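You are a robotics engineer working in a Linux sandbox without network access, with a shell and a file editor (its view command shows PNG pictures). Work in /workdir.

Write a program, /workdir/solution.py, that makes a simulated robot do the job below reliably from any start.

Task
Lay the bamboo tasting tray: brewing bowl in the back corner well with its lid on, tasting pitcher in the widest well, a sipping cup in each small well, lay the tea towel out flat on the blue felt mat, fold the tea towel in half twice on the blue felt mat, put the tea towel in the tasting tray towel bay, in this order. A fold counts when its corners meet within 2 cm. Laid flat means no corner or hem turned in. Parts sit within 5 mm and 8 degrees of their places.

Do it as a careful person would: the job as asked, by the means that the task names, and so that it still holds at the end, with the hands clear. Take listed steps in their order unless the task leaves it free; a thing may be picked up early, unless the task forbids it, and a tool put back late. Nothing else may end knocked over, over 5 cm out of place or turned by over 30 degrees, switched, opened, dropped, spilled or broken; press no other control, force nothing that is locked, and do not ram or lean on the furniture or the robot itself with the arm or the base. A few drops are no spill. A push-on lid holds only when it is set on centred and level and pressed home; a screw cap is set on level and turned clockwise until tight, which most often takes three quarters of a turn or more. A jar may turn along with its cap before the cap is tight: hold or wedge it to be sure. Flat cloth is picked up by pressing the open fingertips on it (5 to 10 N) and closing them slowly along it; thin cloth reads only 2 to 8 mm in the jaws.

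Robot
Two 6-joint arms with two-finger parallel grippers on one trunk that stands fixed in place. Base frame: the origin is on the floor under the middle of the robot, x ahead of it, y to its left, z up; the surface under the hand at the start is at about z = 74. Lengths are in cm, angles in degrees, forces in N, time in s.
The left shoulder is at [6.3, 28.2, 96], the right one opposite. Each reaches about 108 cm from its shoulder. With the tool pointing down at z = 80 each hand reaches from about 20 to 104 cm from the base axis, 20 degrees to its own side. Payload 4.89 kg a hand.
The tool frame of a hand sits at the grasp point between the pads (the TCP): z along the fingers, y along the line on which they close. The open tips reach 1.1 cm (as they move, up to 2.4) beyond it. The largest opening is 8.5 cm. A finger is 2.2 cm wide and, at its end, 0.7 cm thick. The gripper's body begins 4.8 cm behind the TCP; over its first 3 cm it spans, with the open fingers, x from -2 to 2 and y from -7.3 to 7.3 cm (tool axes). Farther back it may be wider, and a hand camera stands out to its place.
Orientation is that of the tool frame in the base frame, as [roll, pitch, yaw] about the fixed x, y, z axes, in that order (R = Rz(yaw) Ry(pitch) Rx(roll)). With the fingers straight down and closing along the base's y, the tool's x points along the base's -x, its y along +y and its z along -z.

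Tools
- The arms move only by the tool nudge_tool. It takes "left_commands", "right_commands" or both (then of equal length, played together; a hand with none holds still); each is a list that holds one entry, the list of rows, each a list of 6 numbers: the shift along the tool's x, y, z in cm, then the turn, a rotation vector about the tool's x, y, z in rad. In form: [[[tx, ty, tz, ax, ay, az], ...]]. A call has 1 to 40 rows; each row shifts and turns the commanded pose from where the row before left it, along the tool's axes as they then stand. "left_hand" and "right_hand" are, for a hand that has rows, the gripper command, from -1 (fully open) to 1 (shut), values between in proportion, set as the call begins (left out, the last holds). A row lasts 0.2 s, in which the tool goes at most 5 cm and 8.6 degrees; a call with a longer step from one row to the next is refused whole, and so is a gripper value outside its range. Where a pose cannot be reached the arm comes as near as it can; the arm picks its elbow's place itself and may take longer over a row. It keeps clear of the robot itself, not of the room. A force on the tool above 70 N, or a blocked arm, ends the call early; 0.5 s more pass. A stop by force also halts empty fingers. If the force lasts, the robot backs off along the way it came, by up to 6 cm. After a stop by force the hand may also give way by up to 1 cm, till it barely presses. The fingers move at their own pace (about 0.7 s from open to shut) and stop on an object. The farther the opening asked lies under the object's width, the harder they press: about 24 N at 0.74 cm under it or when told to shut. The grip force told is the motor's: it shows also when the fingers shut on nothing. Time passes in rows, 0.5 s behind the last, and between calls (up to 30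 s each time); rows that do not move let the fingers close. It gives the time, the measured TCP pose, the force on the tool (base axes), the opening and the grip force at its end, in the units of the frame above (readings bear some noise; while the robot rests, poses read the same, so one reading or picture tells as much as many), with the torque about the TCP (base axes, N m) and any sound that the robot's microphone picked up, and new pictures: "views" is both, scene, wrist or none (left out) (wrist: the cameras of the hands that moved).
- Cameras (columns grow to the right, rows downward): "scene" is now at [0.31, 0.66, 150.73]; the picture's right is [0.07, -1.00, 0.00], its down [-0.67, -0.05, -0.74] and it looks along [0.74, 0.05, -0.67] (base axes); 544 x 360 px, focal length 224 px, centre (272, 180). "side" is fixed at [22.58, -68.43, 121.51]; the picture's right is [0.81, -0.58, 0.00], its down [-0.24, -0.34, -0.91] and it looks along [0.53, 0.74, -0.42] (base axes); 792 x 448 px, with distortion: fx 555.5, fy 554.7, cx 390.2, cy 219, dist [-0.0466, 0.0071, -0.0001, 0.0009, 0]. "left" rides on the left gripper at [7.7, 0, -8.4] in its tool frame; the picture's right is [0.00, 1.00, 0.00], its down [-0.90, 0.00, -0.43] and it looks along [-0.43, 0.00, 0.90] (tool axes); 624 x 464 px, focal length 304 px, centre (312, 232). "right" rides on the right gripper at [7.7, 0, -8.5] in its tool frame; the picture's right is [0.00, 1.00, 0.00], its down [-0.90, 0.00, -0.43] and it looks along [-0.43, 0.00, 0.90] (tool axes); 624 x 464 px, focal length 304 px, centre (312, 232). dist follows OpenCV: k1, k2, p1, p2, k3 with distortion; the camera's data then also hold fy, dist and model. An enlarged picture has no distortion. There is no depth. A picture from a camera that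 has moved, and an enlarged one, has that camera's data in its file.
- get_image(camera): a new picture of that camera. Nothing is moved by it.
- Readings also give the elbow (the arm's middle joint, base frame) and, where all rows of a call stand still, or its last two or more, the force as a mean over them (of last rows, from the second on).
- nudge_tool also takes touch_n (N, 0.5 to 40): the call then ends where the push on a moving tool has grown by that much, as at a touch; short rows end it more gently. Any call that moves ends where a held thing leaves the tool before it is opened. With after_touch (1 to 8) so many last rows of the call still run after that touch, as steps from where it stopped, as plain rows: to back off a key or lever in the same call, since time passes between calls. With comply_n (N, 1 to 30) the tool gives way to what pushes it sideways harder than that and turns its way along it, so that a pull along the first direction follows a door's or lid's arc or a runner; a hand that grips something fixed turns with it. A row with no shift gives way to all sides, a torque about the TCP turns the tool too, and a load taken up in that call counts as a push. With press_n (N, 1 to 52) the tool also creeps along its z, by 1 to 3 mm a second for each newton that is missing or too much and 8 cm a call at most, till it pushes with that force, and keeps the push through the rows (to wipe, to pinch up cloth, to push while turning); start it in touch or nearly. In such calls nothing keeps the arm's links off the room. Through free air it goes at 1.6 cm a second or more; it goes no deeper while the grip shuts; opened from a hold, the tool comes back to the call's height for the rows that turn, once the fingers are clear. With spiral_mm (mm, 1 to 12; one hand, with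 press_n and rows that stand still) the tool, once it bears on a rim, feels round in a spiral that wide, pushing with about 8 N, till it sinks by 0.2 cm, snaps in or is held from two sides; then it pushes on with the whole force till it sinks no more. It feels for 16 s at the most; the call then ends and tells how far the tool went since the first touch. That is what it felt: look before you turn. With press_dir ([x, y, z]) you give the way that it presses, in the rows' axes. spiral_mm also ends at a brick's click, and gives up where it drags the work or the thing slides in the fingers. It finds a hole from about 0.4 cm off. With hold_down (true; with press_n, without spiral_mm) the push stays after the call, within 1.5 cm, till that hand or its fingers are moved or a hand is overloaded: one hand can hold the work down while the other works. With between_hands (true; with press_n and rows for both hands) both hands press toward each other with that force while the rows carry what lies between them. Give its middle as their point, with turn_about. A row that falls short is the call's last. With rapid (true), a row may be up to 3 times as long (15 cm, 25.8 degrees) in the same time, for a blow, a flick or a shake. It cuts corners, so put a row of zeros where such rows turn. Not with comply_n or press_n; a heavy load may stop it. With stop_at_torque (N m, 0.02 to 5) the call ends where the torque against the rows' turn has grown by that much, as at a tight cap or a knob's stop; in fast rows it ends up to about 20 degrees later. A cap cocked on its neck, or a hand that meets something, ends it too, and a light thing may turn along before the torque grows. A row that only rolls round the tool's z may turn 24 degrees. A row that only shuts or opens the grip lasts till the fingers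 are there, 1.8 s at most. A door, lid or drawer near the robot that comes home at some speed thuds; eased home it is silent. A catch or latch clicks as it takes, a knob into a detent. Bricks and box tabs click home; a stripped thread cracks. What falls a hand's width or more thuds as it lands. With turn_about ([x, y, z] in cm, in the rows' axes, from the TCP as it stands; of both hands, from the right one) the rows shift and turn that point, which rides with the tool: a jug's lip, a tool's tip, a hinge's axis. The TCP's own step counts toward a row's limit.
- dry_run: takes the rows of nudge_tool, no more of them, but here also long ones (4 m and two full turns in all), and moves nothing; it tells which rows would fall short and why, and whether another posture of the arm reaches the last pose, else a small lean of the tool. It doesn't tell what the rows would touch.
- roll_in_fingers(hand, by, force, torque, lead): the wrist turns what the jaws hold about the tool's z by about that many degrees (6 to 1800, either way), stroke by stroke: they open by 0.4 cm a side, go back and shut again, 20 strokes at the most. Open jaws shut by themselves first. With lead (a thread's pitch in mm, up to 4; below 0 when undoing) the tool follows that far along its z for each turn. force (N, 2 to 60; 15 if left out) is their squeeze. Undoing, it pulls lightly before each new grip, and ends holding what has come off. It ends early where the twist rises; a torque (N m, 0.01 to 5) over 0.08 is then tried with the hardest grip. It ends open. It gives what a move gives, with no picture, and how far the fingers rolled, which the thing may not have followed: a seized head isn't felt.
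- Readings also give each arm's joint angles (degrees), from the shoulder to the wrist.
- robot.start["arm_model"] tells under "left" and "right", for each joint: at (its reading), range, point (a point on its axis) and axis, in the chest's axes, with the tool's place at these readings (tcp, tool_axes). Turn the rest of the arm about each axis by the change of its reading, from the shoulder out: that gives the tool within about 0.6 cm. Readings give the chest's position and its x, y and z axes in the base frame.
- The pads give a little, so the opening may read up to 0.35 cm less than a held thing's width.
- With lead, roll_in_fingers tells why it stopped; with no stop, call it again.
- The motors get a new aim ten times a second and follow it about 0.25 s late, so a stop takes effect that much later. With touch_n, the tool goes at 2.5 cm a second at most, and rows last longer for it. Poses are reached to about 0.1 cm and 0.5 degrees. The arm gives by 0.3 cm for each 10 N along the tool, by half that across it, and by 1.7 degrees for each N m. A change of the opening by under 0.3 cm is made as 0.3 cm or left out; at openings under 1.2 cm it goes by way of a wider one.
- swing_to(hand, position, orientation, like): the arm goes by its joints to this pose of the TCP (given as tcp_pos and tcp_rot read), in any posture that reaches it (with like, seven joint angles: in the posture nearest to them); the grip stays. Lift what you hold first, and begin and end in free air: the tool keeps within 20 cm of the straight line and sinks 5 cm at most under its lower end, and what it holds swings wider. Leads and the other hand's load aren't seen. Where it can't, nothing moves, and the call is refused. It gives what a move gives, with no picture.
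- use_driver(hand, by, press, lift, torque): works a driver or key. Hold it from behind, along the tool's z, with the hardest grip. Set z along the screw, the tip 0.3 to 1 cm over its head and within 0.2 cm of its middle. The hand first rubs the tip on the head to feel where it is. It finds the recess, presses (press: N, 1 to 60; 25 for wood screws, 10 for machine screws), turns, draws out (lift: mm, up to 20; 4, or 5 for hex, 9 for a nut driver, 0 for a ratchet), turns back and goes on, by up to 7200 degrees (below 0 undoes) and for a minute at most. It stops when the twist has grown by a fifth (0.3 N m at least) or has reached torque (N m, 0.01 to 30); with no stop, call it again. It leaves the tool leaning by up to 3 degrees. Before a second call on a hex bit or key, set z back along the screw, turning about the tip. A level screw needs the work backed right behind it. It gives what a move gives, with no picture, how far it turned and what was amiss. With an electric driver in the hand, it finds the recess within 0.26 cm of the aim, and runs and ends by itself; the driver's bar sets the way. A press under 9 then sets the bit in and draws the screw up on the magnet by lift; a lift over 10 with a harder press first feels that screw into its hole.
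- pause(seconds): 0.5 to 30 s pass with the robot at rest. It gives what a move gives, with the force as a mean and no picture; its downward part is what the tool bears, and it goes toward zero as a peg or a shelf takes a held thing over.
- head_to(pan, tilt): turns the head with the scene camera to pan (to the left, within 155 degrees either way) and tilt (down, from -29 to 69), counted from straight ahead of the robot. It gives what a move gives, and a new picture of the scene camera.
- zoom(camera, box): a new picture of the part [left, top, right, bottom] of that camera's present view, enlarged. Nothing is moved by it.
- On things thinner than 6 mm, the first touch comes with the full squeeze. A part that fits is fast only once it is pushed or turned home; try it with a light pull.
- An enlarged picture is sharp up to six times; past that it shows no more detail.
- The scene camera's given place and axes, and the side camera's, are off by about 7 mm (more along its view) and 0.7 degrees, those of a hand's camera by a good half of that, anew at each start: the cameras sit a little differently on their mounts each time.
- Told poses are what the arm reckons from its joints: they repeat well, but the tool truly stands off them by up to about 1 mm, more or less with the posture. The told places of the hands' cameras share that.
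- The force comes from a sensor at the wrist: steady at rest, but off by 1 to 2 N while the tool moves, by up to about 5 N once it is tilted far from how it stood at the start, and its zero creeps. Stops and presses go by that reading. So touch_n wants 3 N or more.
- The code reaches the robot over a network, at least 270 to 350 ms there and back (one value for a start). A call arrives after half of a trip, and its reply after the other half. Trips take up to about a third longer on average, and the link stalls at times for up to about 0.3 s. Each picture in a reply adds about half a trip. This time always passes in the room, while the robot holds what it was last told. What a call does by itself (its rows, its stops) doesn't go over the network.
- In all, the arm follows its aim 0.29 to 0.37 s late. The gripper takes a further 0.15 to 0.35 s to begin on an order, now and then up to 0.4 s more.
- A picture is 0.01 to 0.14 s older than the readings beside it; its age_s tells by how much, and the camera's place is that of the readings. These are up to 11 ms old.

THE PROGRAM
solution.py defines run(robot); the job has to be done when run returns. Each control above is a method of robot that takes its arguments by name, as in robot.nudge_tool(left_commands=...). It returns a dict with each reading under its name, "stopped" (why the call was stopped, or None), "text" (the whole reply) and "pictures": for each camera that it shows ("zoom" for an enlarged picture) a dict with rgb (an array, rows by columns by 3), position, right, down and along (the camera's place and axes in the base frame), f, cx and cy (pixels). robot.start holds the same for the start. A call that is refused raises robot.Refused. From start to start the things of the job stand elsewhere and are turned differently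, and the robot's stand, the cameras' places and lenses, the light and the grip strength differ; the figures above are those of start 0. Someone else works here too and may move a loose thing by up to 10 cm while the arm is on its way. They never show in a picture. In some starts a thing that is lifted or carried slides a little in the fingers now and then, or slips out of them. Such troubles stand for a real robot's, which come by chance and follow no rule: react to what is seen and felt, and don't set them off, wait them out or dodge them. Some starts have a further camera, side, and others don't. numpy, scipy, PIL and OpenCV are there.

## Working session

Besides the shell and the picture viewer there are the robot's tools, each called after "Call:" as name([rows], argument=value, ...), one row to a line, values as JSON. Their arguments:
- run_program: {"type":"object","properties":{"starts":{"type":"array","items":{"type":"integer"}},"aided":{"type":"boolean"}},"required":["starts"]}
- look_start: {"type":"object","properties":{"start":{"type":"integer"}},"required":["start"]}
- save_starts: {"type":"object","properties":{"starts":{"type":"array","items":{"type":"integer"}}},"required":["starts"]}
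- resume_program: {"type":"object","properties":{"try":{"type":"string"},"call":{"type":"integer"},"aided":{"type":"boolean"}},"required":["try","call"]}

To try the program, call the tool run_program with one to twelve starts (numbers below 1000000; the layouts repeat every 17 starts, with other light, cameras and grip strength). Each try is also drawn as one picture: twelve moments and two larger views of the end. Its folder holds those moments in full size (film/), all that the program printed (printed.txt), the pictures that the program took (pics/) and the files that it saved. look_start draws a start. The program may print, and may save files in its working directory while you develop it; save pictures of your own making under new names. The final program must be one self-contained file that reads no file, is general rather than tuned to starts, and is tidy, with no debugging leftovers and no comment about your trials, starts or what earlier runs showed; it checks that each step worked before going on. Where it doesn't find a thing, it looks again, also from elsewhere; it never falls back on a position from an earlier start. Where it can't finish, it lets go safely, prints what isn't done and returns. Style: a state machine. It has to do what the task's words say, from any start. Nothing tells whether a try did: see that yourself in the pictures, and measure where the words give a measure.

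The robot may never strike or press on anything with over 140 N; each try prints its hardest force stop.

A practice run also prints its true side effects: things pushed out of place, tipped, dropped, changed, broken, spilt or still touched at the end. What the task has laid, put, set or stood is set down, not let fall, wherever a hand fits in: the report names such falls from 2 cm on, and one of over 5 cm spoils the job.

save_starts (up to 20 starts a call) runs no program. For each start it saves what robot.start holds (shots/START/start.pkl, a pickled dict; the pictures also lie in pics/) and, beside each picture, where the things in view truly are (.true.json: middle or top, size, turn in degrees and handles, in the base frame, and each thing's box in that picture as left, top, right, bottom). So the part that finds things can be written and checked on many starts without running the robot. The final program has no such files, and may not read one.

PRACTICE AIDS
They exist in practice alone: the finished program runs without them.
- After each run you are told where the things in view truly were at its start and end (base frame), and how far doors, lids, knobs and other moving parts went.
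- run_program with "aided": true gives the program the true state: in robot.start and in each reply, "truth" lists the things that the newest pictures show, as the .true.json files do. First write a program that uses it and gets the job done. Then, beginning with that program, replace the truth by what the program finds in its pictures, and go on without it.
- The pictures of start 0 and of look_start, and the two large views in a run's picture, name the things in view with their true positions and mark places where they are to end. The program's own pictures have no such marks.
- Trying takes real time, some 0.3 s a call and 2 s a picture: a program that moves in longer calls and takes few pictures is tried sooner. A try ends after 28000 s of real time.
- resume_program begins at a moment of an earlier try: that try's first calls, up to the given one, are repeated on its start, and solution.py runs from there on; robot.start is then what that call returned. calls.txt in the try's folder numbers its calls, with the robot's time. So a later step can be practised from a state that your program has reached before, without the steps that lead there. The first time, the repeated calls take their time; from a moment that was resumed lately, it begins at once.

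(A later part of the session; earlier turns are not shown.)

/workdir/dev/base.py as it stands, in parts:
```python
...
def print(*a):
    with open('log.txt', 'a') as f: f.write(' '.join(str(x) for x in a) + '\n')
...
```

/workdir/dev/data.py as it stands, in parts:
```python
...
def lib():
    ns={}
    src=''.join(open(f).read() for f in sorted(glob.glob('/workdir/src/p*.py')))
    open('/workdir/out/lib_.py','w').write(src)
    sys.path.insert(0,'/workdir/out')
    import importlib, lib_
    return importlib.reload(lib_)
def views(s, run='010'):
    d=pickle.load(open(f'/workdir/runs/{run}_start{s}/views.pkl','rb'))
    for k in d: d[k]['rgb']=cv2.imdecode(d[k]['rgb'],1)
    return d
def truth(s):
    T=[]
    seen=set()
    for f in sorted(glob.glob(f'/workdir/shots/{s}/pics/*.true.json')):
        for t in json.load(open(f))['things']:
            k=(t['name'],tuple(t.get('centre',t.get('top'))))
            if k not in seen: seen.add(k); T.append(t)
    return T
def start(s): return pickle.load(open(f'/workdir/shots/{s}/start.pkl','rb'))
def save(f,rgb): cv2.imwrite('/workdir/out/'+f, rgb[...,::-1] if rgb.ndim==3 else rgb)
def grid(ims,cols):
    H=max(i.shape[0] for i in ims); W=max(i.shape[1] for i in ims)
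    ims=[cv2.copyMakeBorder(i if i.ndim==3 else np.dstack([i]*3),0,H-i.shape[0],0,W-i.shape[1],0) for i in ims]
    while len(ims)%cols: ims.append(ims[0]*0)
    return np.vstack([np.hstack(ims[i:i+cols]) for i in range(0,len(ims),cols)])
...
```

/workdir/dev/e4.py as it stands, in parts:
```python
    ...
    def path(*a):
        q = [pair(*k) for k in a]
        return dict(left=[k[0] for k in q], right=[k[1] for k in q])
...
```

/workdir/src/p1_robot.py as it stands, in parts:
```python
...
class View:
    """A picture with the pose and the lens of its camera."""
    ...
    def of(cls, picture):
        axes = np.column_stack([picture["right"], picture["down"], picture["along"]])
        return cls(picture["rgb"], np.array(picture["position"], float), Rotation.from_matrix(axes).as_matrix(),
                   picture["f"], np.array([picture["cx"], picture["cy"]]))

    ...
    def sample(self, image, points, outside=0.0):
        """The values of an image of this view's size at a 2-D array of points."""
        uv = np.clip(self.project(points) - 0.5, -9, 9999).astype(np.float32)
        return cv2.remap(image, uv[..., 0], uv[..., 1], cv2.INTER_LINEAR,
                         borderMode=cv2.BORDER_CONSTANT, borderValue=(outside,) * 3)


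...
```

View /workdir/out/m.png

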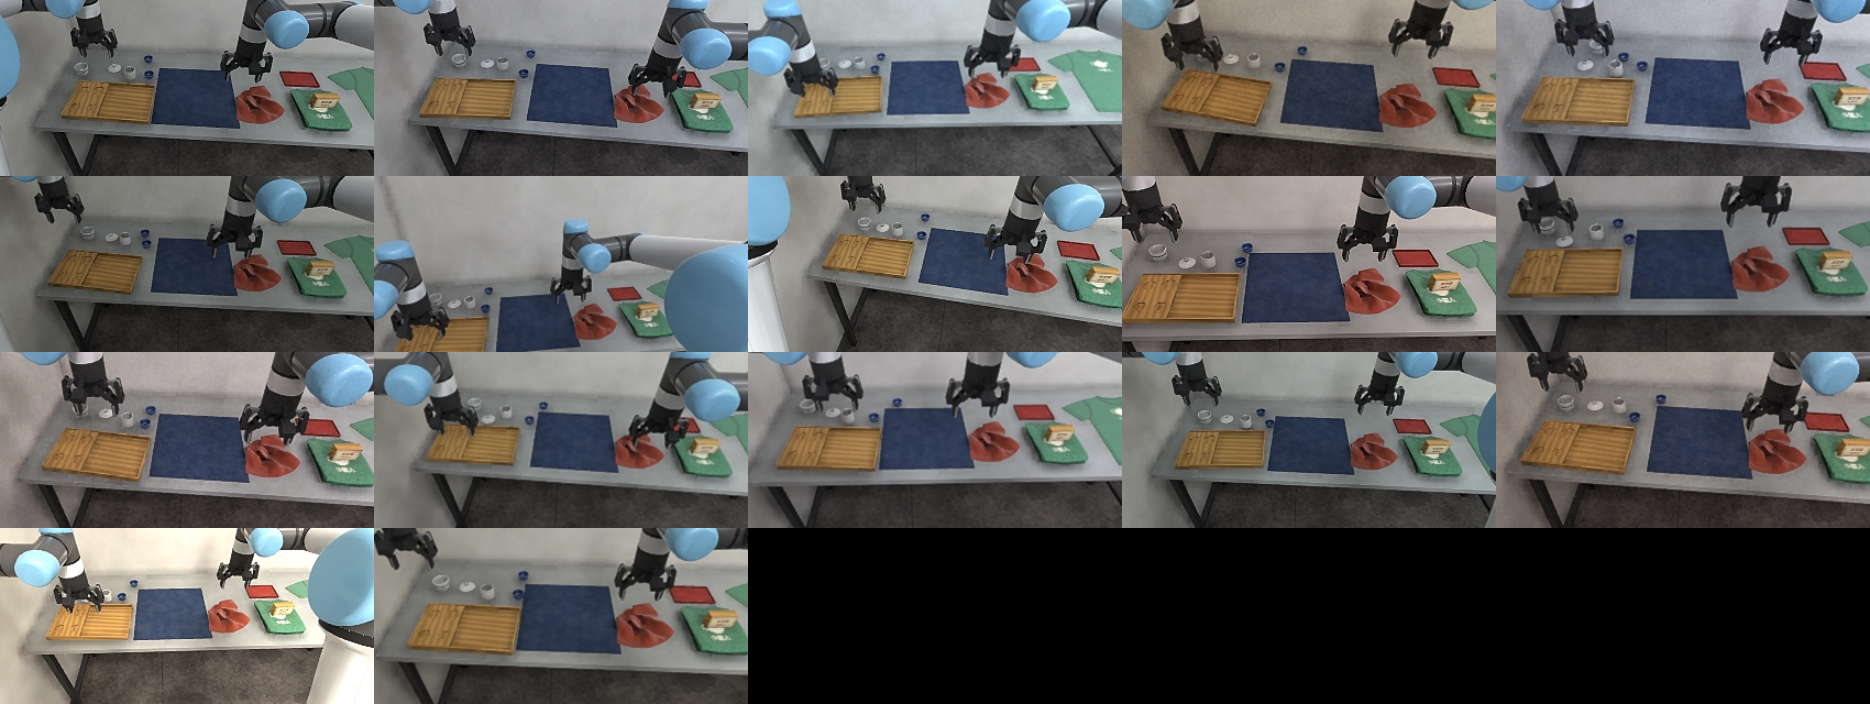

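```bash
cd /workdir && cat > /tmp/a.py <<'E'
import sys; sys.path.insert(0,'/workdir/dev')
from data import *
L=lib()
def stat(v,pts):
    c=v.sample(v.rgb,np.array(pts,float)[None]).reshape(-1,3).astype(float)
    c=c[c.sum(1)>0]
    hsv=cv2.cvtColor(c[None].astype(np.float32)/255,cv2.COLOR_RGB2HSV)[0]
    hsv[:,0]=(hsv[:,0]+60)%360-60
    return ' '.join('%5.0f %.2f %.2f |'%tuple(np.percentile(hsv,q,axis=0)) for q in (3,50,97))
def g(x0,x1,y0,y1,z): return [(x,y,z) for x in np.arange(x0,x1,.5) for y in np.arange(y0,y1,.5)]
for nm,key,pts in (('mat','lmat0',g(66,95,-18,8,74.4)),('tray','tray0',g(66,79,21,42,75)),('towel','rmat0',g(73,83,-38,-26,75.5)),('table','lmat0',g(101,108,-15,5,74))):
    print(nm)
    for s in S:
        v=L.View.of(views(s)[key]); print(s,stat(v,pts))
E
python3 /tmp/a.py
```

```text
mat
0   219 0.38 0.30 |   221 0.44 0.33 |   222 0.48 0.36 |
1   218 0.41 0.33 |   221 0.46 0.37 |   225 0.52 0.40 |
3   219 0.27 0.34 |   222 0.33 0.38 |   226 0.38 0.40 |
4   222 0.45 0.46 |   224 0.50 0.50 |   226 0.54 0.54 |
5   216 0.35 0.27 |   219 0.41 0.30 |   222 0.46 0.32 |
10   230 0.17 0.30 |   235 0.23 0.33 |   247 0.28 0.35 |
11   219 0.40 0.45 |   220 0.45 0.49 |   222 0.50 0.53 |
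12   222 0.38 0.32 |   223 0.43 0.35 |   225 0.48 0.38 |
tray
0    33 0.46 0.52 |    36 0.51 0.69 |    37 0.56 0.76 |
1    33 0.43 0.57 |    36 0.48 0.73 |    38 0.54 0.79 |
3    32 0.54 0.62 |    33 0.58 0.79 |    34 0.63 0.86 |
4    32 0.37 0.67 |    34 0.44 0.86 |    35 0.49 0.96 |
5    33 0.50 0.52 |    36 0.55 0.64 |    37 0.59 0.71 |
10    27 0.60 0.62 |    29 0.64 0.81 |    30 0.68 0.87 |
11    35 0.42 0.70 |    37 0.47 0.88 |    40 0.53 0.93 |
12    31 0.47 0.54 |    33 0.52 0.68 |    34 0.56 0.75 |
towel
0     9 0.30 0.18 |    11 0.60 0.64 |    12 0.78 0.77 |
1     3 0.28 0.19 |     8 0.58 0.65 |    10 0.74 0.79 |
3     9 0.38 0.18 |    10 0.64 0.63 |    12 0.79 0.74 |
4    -6 0.23 0.20 |     6 0.53 0.64 |     8 0.66 0.78 |
5     6 0.33 0.15 |    10 0.60 0.56 |    11 0.78 0.67 |
10     5 0.34 0.16 |     8 0.62 0.61 |    10 0.81 0.74 |
11     6 0.32 0.20 |     9 0.59 0.67 |    11 0.73 0.80 |
12     0 0.24 0.14 |     7 0.57 0.54 |    10 0.77 0.64 |
table
0   120 0.01 0.54 |   160 0.02 0.60 |   180 0.03 0.62 |
1   187 0.04 0.58 |   204 0.05 0.64 |   220 0.07 0.68 |
3    34 0.12 0.62 |    37 0.13 0.75 |    41 0.13 0.79 |
4   221 0.11 0.77 |   224 0.12 0.84 |   228 0.13 0.86 |
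5    60 0.03 0.52 |    77 0.05 0.57 |    90 0.06 0.59 |
10    22 0.22 0.67 |    24 0.23 0.76 |    26 0.24 0.79 |
11   174 0.04 0.74 |   188 0.05 0.83 |   200 0.06 0.86 |
12   -60 0.01 0.42 |   240 0.01 0.63 |   270 0.35 0.66 |
```

Call:
save_starts(starts=[17,18,19,20,21,22,23,24,25,26,27,28,29,30,31,32,33,34,35,36])

```text
shots/17: start.pkl, pics/000_scene.true.json, pics/000_right.true.json, pics/000_left.true.json, pics/000_side.true.json
shots/18: start.pkl, pics/000_scene.true.json, pics/000_right.true.json, pics/000_left.true.json, pics/000_side.true.json
shots/19: start.pkl, pics/000_scene.true.json, pics/000_right.true.json, pics/000_left.true.json, pics/000_side.true.json
shots/20: start.pkl, pics/000_scene.true.json, pics/000_right.true.json, pics/000_left.true.json, pics/000_side.true.json
shots/21: start.pkl, pics/000_scene.true.json, pics/000_right.true.json, pics/000_left.true.json, pics/000_side.true.json
shots/22: start.pkl, pics/000_scene.true.json, pics/000_right.true.json, pics/000_left.true.json, pics/000_side.true.json
shots/23: start.pkl, pics/000_scene.true.json, pics/000_right.true.json, pics/000_left.true.json, pics/000_side.true.json
shots/24: start.pkl, pics/000_scene.true.json, pics/000_right.true.json, pics/000_left.true.json, pics/000_side.true.json
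shots/25: start.pkl, pics/000_scene.true.json, pics/000_right.true.json, pics/000_left.true.json, pics/000_side.true.json
shots/26: start.pkl, pics/000_scene.true.json, pics/000_right.true.json, pics/000_left.true.json, pics/000_side.true.json
shots/27: start.pkl, pics/000_scene.true.json, pics/000_right.true.json, pics/000_left.true.json, pics/000_side.true.json
shots/28: start.pkl, pics/000_scene.true.json, pics/000_right.true.json, pics/000_left.true.json, pics/000_side.true.json
shots/29: start.pkl, pics/000_scene.true.json, pics/000_right.true.json, pics/000_left.true.json, pics/000_side.true.json
shots/30: start.pkl, pics/000_scene.true.json, pics/000_right.true.json, pics/000_left.true.json, pics/000_side.true.json
shots/31: start.pkl, pics/000_scene.true.json, pics/000_right.true.json, pics/000_left.true.json, pics/000_side.true.json
shots/32: start.pkl, pics/000_scene.true.json, pics/000_right.true.json, pics/000_left.true.json, pics/000_side.true.json
shots/33: start.pkl, pics/000_scene.true.json, pics/000_right.true.json, pics/000_left.true.json, pics/000_side.true.json
shots/34: start.pkl, pics/000_scene.true.json, pics/000_right.true.json, pics/000_left.true.json, pics/000_side.true.json
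shots/35: start.pkl, pics/000_scene.true.json, pics/000_right.true.json, pics/000_left.true.json, pics/000_side.true.json
shots/36: start.pkl, pics/000_scene.true.json, pics/000_right.true.json, pics/000_left.true.json, pics/000_side.true.json
```

```bash
cd /workdir && cat > /tmp/a.py <<'E'
import sys; sys.path.insert(0,'/workdir/dev')
from data import *
L=lib()
def gains(rgb):
    c=rgb[::4,::4].reshape(-1,3).astype(float)
    top=c.max(1); pale=c[(c.min(1)>0.68*top)&(top<250)]
    pale=pale[pale.sum(1)>=np.percentile(pale.sum(1),60)]
    g=np.median(pale/pale.mean(1,keepdims=True),0)
    return 1/g
ims=[]
for s in range(37):
    st=start(s)
    for cam in ('left','right'):
        rgb=st['pictures'][cam]['rgb']; g=gains(rgb)
        if cam=='left' or s%3==0: ims.append(cv2.resize(np.clip(rgb*g,0,255).astype(np.uint8),(234,174),interpolation=cv2.INTER_AREA))
    print(s,np.round(gains(st['pictures']['left']['rgb']),2),np.round(gains(st['pictures']['right']['rgb']),2),np.round(gains(st['pictures']['scene']['rgb']),2), [np.round(gains(views(s)[k]['rgb']),2) for k in ('lmat0','obj3','rmat0')] if s in S else '')
save('m.png',grid(ims,8))
E
python3 /tmp/a.py
```

```text
0 [1.   0.99 1.01] [1.01 0.98 1.02] [1.   0.99 1.01] [array([1.01, 0.99, 1.  ]), array([1.01, 0.99, 1.  ]), array([1.01, 0.98, 1.02])]
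1 [1. 1. 1.] [1.02 1.   0.99] [1.01 1.   0.98] [array([1.02, 1.  , 0.98]), array([1.03, 1.  , 0.98]), array([1.02, 1.  , 0.99])]
2 [0.99 0.99 1.02] [1.01 0.99 1.  ] [1.03 0.99 0.98] 
3 [0.92 0.99 1.1 ] [0.96 0.99 1.06] [0.94 0.99 1.07] [array([0.94, 0.99, 1.08]), array([0.94, 0.99, 1.08]), array([0.96, 0.99, 1.06])]
4 [1.04 1.02 0.94] [1.07 1.   0.94] [1.02 1.01 0.97] [array([1.05, 1.02, 0.93]), array([1.06, 1.02, 0.93]), array([1.06, 1.  , 0.94])]
5 [0.96 0.98 1.06] [1.01 0.98 1.01] [0.99 0.99 1.02] [array([0.99, 0.98, 1.03]), array([0.99, 0.98, 1.03]), array([1.01, 0.98, 1.01])]
6 [0.96 1.   1.04] [1.05 0.99 0.97] [0.99 1.   1.01] 
7 [1.01 0.99 1.  ] [1.03 0.99 0.98] [0.99 0.99 1.02] 
8 [0.98 1.   1.02] [1. 1. 1.] [0.95 1.01 1.04] 
9 [1.03 1.   0.97] [0.99 0.99 1.02] [0.99 1.   1.  ] 
10 [0.86 1.02 1.17] [0.97 1.01 1.03] [0.97 1.01 1.02] [array([0.87, 1.02, 1.15]), array([0.87, 1.02, 1.15]), array([0.97, 1.01, 1.02])]
11 [1.   0.99 1.01] [0.99 0.99 1.01] [0.99 0.99 1.01] [array([1.03, 0.99, 0.98]), array([1.03, 0.99, 0.98]), array([0.99, 0.99, 1.01])]
12 [0.99 1.01 1.01] [1.03 1.   0.97] [0.99 1.01 1.  ] [array([1.  , 1.01, 1.  ]), array([1.  , 1.01, 1.  ]), array([1.03, 1.  , 0.97])]
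13 [0.96 1.   1.05] [1.01 0.99 1.  ] [1.01 0.99 1.  ] 
14 [0.95 1.   1.06] [0.97 1.   1.03] [0.95 1.01 1.04] 
15 [0.93 1.   1.09] [0.96 0.99 1.05] [0.94 0.99 1.08] 
16 [0.98 0.99 1.03] [1.   1.   1.01] [0.98 0.99 1.04] 
17 [0.96 1.   1.04] [0.99 0.99 1.03] [0.95 1.   1.05] 
18 [1.03 0.99 0.98] [0.99 1.   1.01] [1.   0.99 1.  ] 
19 [0.95 0.99 1.06] [1.03 0.99 0.99] [1.   0.99 1.01] 
20 [0.98 0.99 1.03] [1. 1. 1.] [0.99 0.99 1.02] 
21 [0.93 0.99 1.1 ] [0.98 0.99 1.02] [0.93 1.01 1.07] 
22 [0.92 1.   1.1 ] [0.93 0.99 1.09] [0.93 1.   1.08] 
23 [0.95 1.01 1.05] [1.   1.01 0.98] [0.97 1.01 1.02] 
24 [0.98 0.98 1.05] [0.99 0.99 1.02] [0.97 0.99 1.04] 
25 [1.02 1.   0.98] [1. 1. 1.] [1.03 0.99 0.98] 
26 [0.96 0.99 1.05] [1.   0.98 1.02] [0.9  1.01 1.11] 
27 [1.   0.99 1.01] [0.97 1.01 1.03] [1.03 1.   0.97] 
28 [0.94 1.   1.07] [1.   1.01 0.99] [0.97 1.01 1.03] 
29 [1. 1. 1.] [1.02 1.01 0.98] [1.01 1.01 0.98] 
30 [0.91 0.98 1.13] [0.95 0.99 1.08] [0.95 0.99 1.07] 
31 [0.98 0.99 1.03] [0.98 0.99 1.03] [0.97 0.99 1.04] 
32 [0.94 1.   1.07] [0.96 1.   1.04] [0.98 1.   1.02] 
33 [1.02 1.   0.98] [1.04 1.   0.96] [0.99 1.01 1.  ] 
34 [0.99 1.   1.02] [0.99 1.   1.01] [0.96 1.01 1.03] 
35 [0.97 0.99 1.05] [1.   0.99 1.01] [0.99 0.99 1.02] 
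36 [0.95 0.99 1.07] [1.01 0.99 1.  ] [0.98 0.99 1.04] 
```

View /workdir/out/m.png

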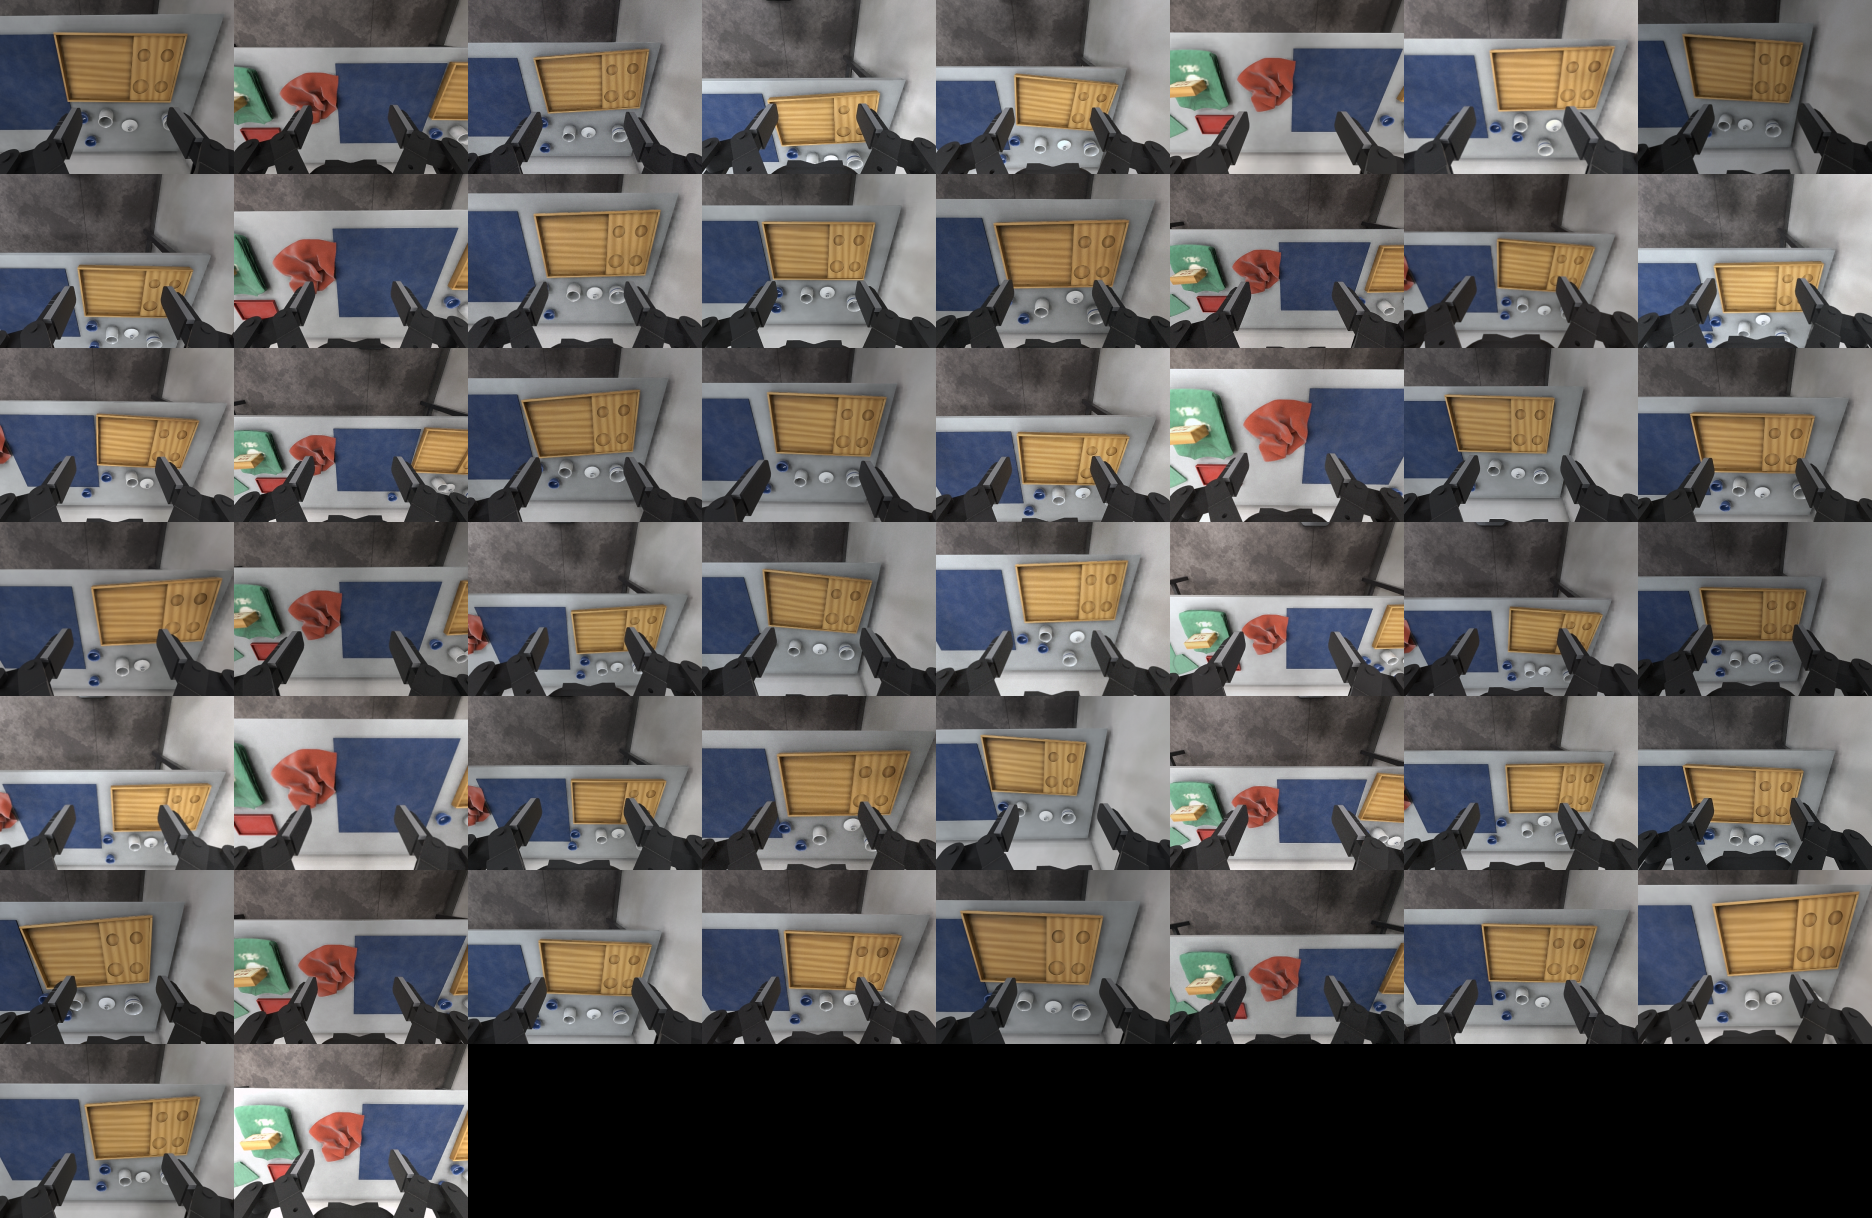

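```bash
cd /workdir && python3 - <<'E'
import sys; sys.path.insert(0,'/workdir/dev')
from data import *
for s in range(17,37):
    T={t['name']:t for t in truth(s)}; T0={t['name']:t for t in truth(s%17)}
    print(s,T['blue felt mat']['top'],T['bamboo tasting tray']['centre'],T0['bamboo tasting tray']['centre'],T['tea towel']['centre'], start(s)['left_tcp_pos'], start(s%17)['left_tcp_pos'])
st=start(5); print({k:(v if k not in('pictures','text','arm_model') else 0) for k,v in st.items()}); print({k:v for k,v in st['pictures']['left'].items() if k!='rgb'})
L=lib()
for s in range(37):
    st=start(s); o=[]
    for h in ('left','right'):
        R=L.Rotation.from_euler('xyz',st[h+'_tcp_rot'],degrees=True).as_matrix(); p=st['pictures'][h]
        a=R.T@p['along']
        o+= [np.round(R.T@(np.array(p['position'])-st[h+'_tcp_pos']),1), round(np.degrees(np.arctan2(-a[0],a[2])),1), round(p['f']), p['rgb'].shape[:2], 'dist' in p]
    print(s,*o, round(st['pictures']['scene']['f']), st['pictures']['scene']['rgb'].shape, 'dist' in st['pictures']['scene'])
E
```

```text
17 [81.0, -5.5, 74.4] [73.7, 30.3, 75.1] [73.7, 30.3, 75.1] [77.4, -31.9, 75.4] [61.92, 31.19, 99.61] [70.15, 30.19, 101.57]
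18 [81.0, -5.5, 74.4] [72.2, 36.6, 75.1] [72.2, 36.6, 75.1] [77.4, -31.9, 75.4] [61.87, 25.28, 99.26] [63.51, 34.08, 103.96]
19 [81.0, -5.5, 74.4] [74.0, 32.7, 75.1] [74.0, 32.7, 75.1] [77.4, -31.9, 75.4] [52.56, 19.48, 105.18] [52.51, 30.75, 98.34]
20 [81.0, -5.5, 74.4] [72.8, 36.4, 75.1] [72.8, 36.4, 75.1] [77.4, -31.9, 75.4] [63.21, 37.72, 105.82] [56.02, 32.42, 102.75]
21 [81.0, -5.5, 74.4] [71.6, 35.5, 75.1] [71.6, 35.5, 75.1] [77.4, -31.9, 75.4] [66.63, 29.1, 105.96] [63.52, 26.09, 102.34]
22 [81.0, -5.5, 74.4] [73.3, 36.4, 75.1] [73.3, 36.4, 75.1] [77.4, -31.9, 75.4] [51.09, 23.21, 105.48] [67.89, 40.35, 104.45]
23 [81.0, -5.5, 74.4] [72.8, 34.3, 75.1] [72.8, 34.3, 75.1] [77.4, -31.9, 75.4] [59.04, 34.9, 104.32] [52.42, 29.17, 98.96]
24 [81.0, -5.5, 74.4] [74.0, 35.4, 75.1] [74.0, 35.4, 75.1] [77.4, -31.9, 75.4] [52.4, 19.77, 103.89] [69.75, 31.92, 101.77]
25 [81.0, -5.5, 74.4] [74.0, 32.0, 75.1] [74.0, 32.0, 75.1] [77.4, -31.9, 75.4] [52.52, 19.63, 106.35] [66.79, 31.86, 104.71]
26 [81.0, -5.5, 74.4] [74.6, 33.8, 75.1] [74.6, 33.8, 75.1] [77.4, -31.9, 75.4] [65.33, 26.9, 98.48] [67.82, 31.49, 98.75]
27 [81.0, -5.5, 74.4] [72.3, 32.0, 75.1] [72.3, 32.0, 75.1] [77.4, -31.9, 75.4] [66.08, 39.25, 108.64] [56.86, 23.07, 106.98]
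28 [81.0, -5.5, 74.4] [73.4, 36.6, 75.1] [73.4, 36.6, 75.1] [77.4, -31.9, 75.4] [58.95, 23.98, 107.01] [53.35, 32.15, 99.97]
29 [81.0, -5.5, 74.4] [74.0, 30.4, 75.1] [74.0, 30.4, 75.1] [77.4, -31.9, 75.4] [60.16, 33.77, 99.0] [59.67, 20.04, 105.21]
30 [81.0, -5.5, 74.4] [73.9, 32.3, 75.1] [73.9, 32.3, 75.1] [77.4, -31.9, 75.4] [66.29, 39.82, 98.7] [66.89, 32.83, 103.63]
31 [81.0, -5.5, 74.4] [72.4, 36.4, 75.1] [72.4, 36.4, 75.1] [77.4, -31.9, 75.4] [57.39, 34.12, 102.28] [65.36, 34.39, 104.49]
32 [81.0, -5.5, 74.4] [74.5, 31.7, 75.1] [74.5, 31.7, 75.1] [77.4, -31.9, 75.4] [63.72, 24.59, 100.76] [56.09, 25.23, 99.61]
33 [81.0, -5.5, 74.4] [72.1, 30.2, 75.1] [72.1, 30.2, 75.1] [77.4, -31.9, 75.4] [66.56, 36.32, 98.13] [64.35, 37.31, 106.19]
34 [81.0, -5.5, 74.4] [73.7, 30.3, 75.1] [73.7, 30.3, 75.1] [77.4, -31.9, 75.4] [63.83, 24.81, 104.2] [70.15, 30.19, 101.57]
35 [81.0, -5.5, 74.4] [72.2, 36.6, 75.1] [72.2, 36.6, 75.1] [77.4, -31.9, 75.4] [70.15, 28.06, 97.96] [63.51, 34.08, 103.96]
36 [81.0, -5.5, 74.4] [74.0, 32.7, 75.1] [74.0, 32.7, 75.1] [77.4, -31.9, 75.4] [64.02, 24.49, 103.93] [52.51, 30.75, 98.34]
{'stopped': None, 'text': 0, 'time_s': 0.0, 'left_tcp_pos': [67.89, 40.35, 104.45], 'left_tcp_rot': [179.9, 0.1, -179.9], 'left_ft_force': [0.0, 0.0, 0.0], 'left_moment': [0.0, 0.0, 0.0], 'left_grip_width': 8.51, 'left_finger_force': 0.1, 'left_joint angles': [-10.9, 16.5, 0.0, 85.4, 102.0, 90.1, -10.9], 'left_elbow': [17.98, 43.61, 136.69], 'right_tcp_pos': [54.29, -14.21, 103.87], 'right_tcp_rot': [-180.0, 0.1, 180.0], 'right_ft_force': [0.0, 0.0, 0.0], 'right_moment': [0.0, 0.0, 0.0], 'right_grip_width': 8.51, 'right_finger_force': 0.1, 'right_joint angles': [16.0, 8.3, 0.0, 96.5, 104.9, 90.0, 16.0], 'right_elbow': [11.72, -39.6, 138.09], 'chest position': [-0.01, -0.0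, 95.99], 'chest axes': [[1.0, 0.0, 0.0], [0.0, 1.0, 0.0], [0.0, 0.0, 1.0]], 'head pan, tilt': [4.0, 43.5], 'pictures': 0, 'arm_model': 0}
{'position': array([ 60.24,  40.38, 112.82]), 'right': array([-2.4e-03,  1.0e+00,  8.0e-04]), 'down': array([0.9021, 0.0017, 0.4316]), 'along': array([ 0.4316,  0.0017, -0.9021]), 'f': 304.3, 'cx': 312.0, 'cy': 232.0, 'age_s': 0.04}
0 [ 7.8  0.  -8.4] 25.5 304 (464, 624) False [ 7.7  0.  -8.5] 25.4 304 (464, 624) False 224 (360, 544, 3) False
1 [ 7.7  0.  -8.4] 25.6 304 (464, 624) False [ 7.7  0.  -8.5] 25.5 304 (464, 624) False 232 (360, 544, 3) False
2 [ 7.6  0.  -8.3] 25.4 304 (464, 624) False [ 7.7 -0.  -8.5] 25.5 304 (464, 624) False 217 (360, 544, 3) False
3 [ 7.7 -0.  -8.4] 25.5 304 (464, 624) False [ 7.7  0.  -8.4] 25.5 304 (464, 624) False 260 (360, 544, 3) False
4 [ 7.7  0.1 -8.4] 25.5 304 (464, 624) False [ 7.7  0.  -8.5] 25.5 304 (464, 624) False 265 (360, 544, 3) False
5 [ 7.6  0.1 -8.4] 25.5 304 (464, 624) False [ 7.7 -0.  -8.5] 25.5 304 (464, 624) False 224 (360, 544, 3) False
6 [ 7.6  0.1 -8.4] 25.4 304 (464, 624) False [ 7.6  0.  -8.5] 25.4 304 (464, 624) False 205 (360, 544, 3) False
7 [ 7.6 -0.1 -8.4] 25.4 304 (464, 624) False [ 7.7 -0.  -8.5] 25.4 304 (464, 624) False 223 (360, 544, 3) False
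8 [ 7.7  0.  -8.4] 25.6 304 (464, 624) False [ 7.7  0.  -8.5] 25.5 304 (464, 624) False 274 (360, 544, 3) False
9 [ 7.7  0.1 -8.3] 25.5 304 (464, 624) False [ 7.7  0.  -8.5] 25.5 304 (464, 624) False 274 (360, 544, 3) False
10 [ 7.7 -0.  -8.4] 25.5 304 (464, 624) False [ 7.7  0.  -8.5] 25.4 304 (464, 624) False 253 (360, 544, 3) False
11 [ 7.8  0.  -8.4] 25.5 304 (464, 624) False [ 7.7  0.  -8.5] 25.5 304 (464, 624) False 225 (360, 544, 3) False
12 [ 7.7 -0.  -8.4] 25.5 304 (464, 624) False [ 7.7  0.  -8.4] 25.5 304 (464, 624) False 245 (360, 544, 3) False
13 [ 7.7 -0.  -8.4] 25.5 304 (464, 624) False [ 7.7 -0.  -8.5] 25.6 304 (464, 624) False 219 (360, 544, 3) False
14 [ 7.7  0.  -8.4] 25.3 304 (464, 624) False [ 7.7 -0.  -8.5] 25.3 304 (464, 624) False 272 (360, 544, 3) False
15 [ 7.7 -0.1 -8.4] 25.5 304 (464, 624) False [ 7.7 -0.  -8.5] 25.5 304 (464, 624) False 204 (360, 544, 3) False
16 [ 7.7 -0.  -8.4] 25.5 304 (464, 624) False [ 7.7  0.  -8.5] 25.5 304 (464, 624) False 266 (360, 544, 3) False
17 [ 7.7 -0.1 -8.3] 25.5 304 (464, 624) False [ 7.7  0.  -8.5] 25.5 304 (464, 624) False 255 (360, 544, 3) False
18 [ 7.7 -0.  -8.4] 25.5 304 (464, 624) False [ 7.7  0.  -8.5] 25.5 304 (464, 624) False 224 (360, 544, 3) False
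19 [ 7.7 -0.1 -8.4] 25.5 304 (464, 624) False [ 7.7  0.  -8.5] 25.5 304 (464, 624) False 223 (360, 544, 3) False
20 [ 7.7 -0.  -8.4] 25.6 304 (464, 624) False [ 7.7 -0.  -8.5] 25.6 304 (464, 624) False 208 (360, 544, 3) False
21 [ 7.7 -0.1 -8.4] 25.3 304 (464, 624) False [ 7.7 -0.  -8.5] 25.4 304 (464, 624) False 264 (360, 544, 3) False
22 [ 7.7 -0.  -8.4] 25.6 304 (464, 624) False [ 7.7  0.  -8.5] 25.6 304 (464, 624) False 275 (360, 544, 3) False
23 [ 7.8 -0.1 -8.4] 25.5 304 (464, 624) False [ 7.7 -0.  -8.5] 25.5 304 (464, 624) False 208 (360, 544, 3) False
24 [ 7.6  0.  -8.4] 25.5 304 (464, 624) False [ 7.7 -0.  -8.5] 25.5 304 (464, 624) False 277 (360, 544, 3) False
25 [ 7.8 -0.1 -8.3] 25.5 304 (464, 624) False [ 7.7 -0.  -8.5] 25.6 304 (464, 624) False 273 (360, 544, 3) False
26 [ 7.7  0.  -8.4] 25.5 304 (464, 624) False [ 7.7  0.  -8.4] 25.4 304 (464, 624) False 261 (360, 544, 3) False
27 [ 7.7 -0.1 -8.4] 25.4 304 (464, 624) False [ 7.7  0.  -8.5] 25.4 304 (464, 624) False 214 (360, 544, 3) False
28 [ 7.7 -0.1 -8.4] 25.5 304 (464, 624) False [ 7.7 -0.  -8.5] 25.6 304 (464, 624) False 249 (360, 544, 3) False
29 [ 7.7  0.  -8.4] 25.5 304 (464, 624) False [ 7.7 -0.  -8.5] 25.5 304 (464, 624) False 217 (360, 544, 3) False
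30 [ 7.6 -0.  -8.4] 25.4 304 (464, 624) False [ 7.7 -0.  -8.5] 25.3 304 (464, 624) False 241 (360, 544, 3) False
31 [ 7.6  0.  -8.4] 25.5 304 (464, 624) False [ 7.7 -0.  -8.5] 25.5 304 (464, 624) False 212 (360, 544, 3) False
32 [ 7.7  0.1 -8.4] 25.5 304 (464, 624) False [ 7.6  0.  -8.5] 25.5 304 (464, 624) False 213 (360, 544, 3) False
33 [ 7.7  0.1 -8.4] 25.5 304 (464, 624) False [ 7.7 -0.  -8.4] 25.5 304 (464, 624) False 252 (360, 544, 3) False
34 [ 7.6  0.1 -8.4] 25.5 304 (464, 624) False [ 7.7  0.  -8.4] 25.5 304 (464, 624) False 213 (360, 544, 3) False
35 [ 7.8  0.  -8.4] 25.6 304 (464, 624) False [ 7.7  0.  -8.5] 25.6 304 (464, 624) False 205 (360, 544, 3) False
36 [ 7.7  0.  -8.4] 25.5 304 (464, 624) False [ 7.4 -0.  -7.9] 25.4 304 (464, 624) False 213 (360, 544, 3) False
```

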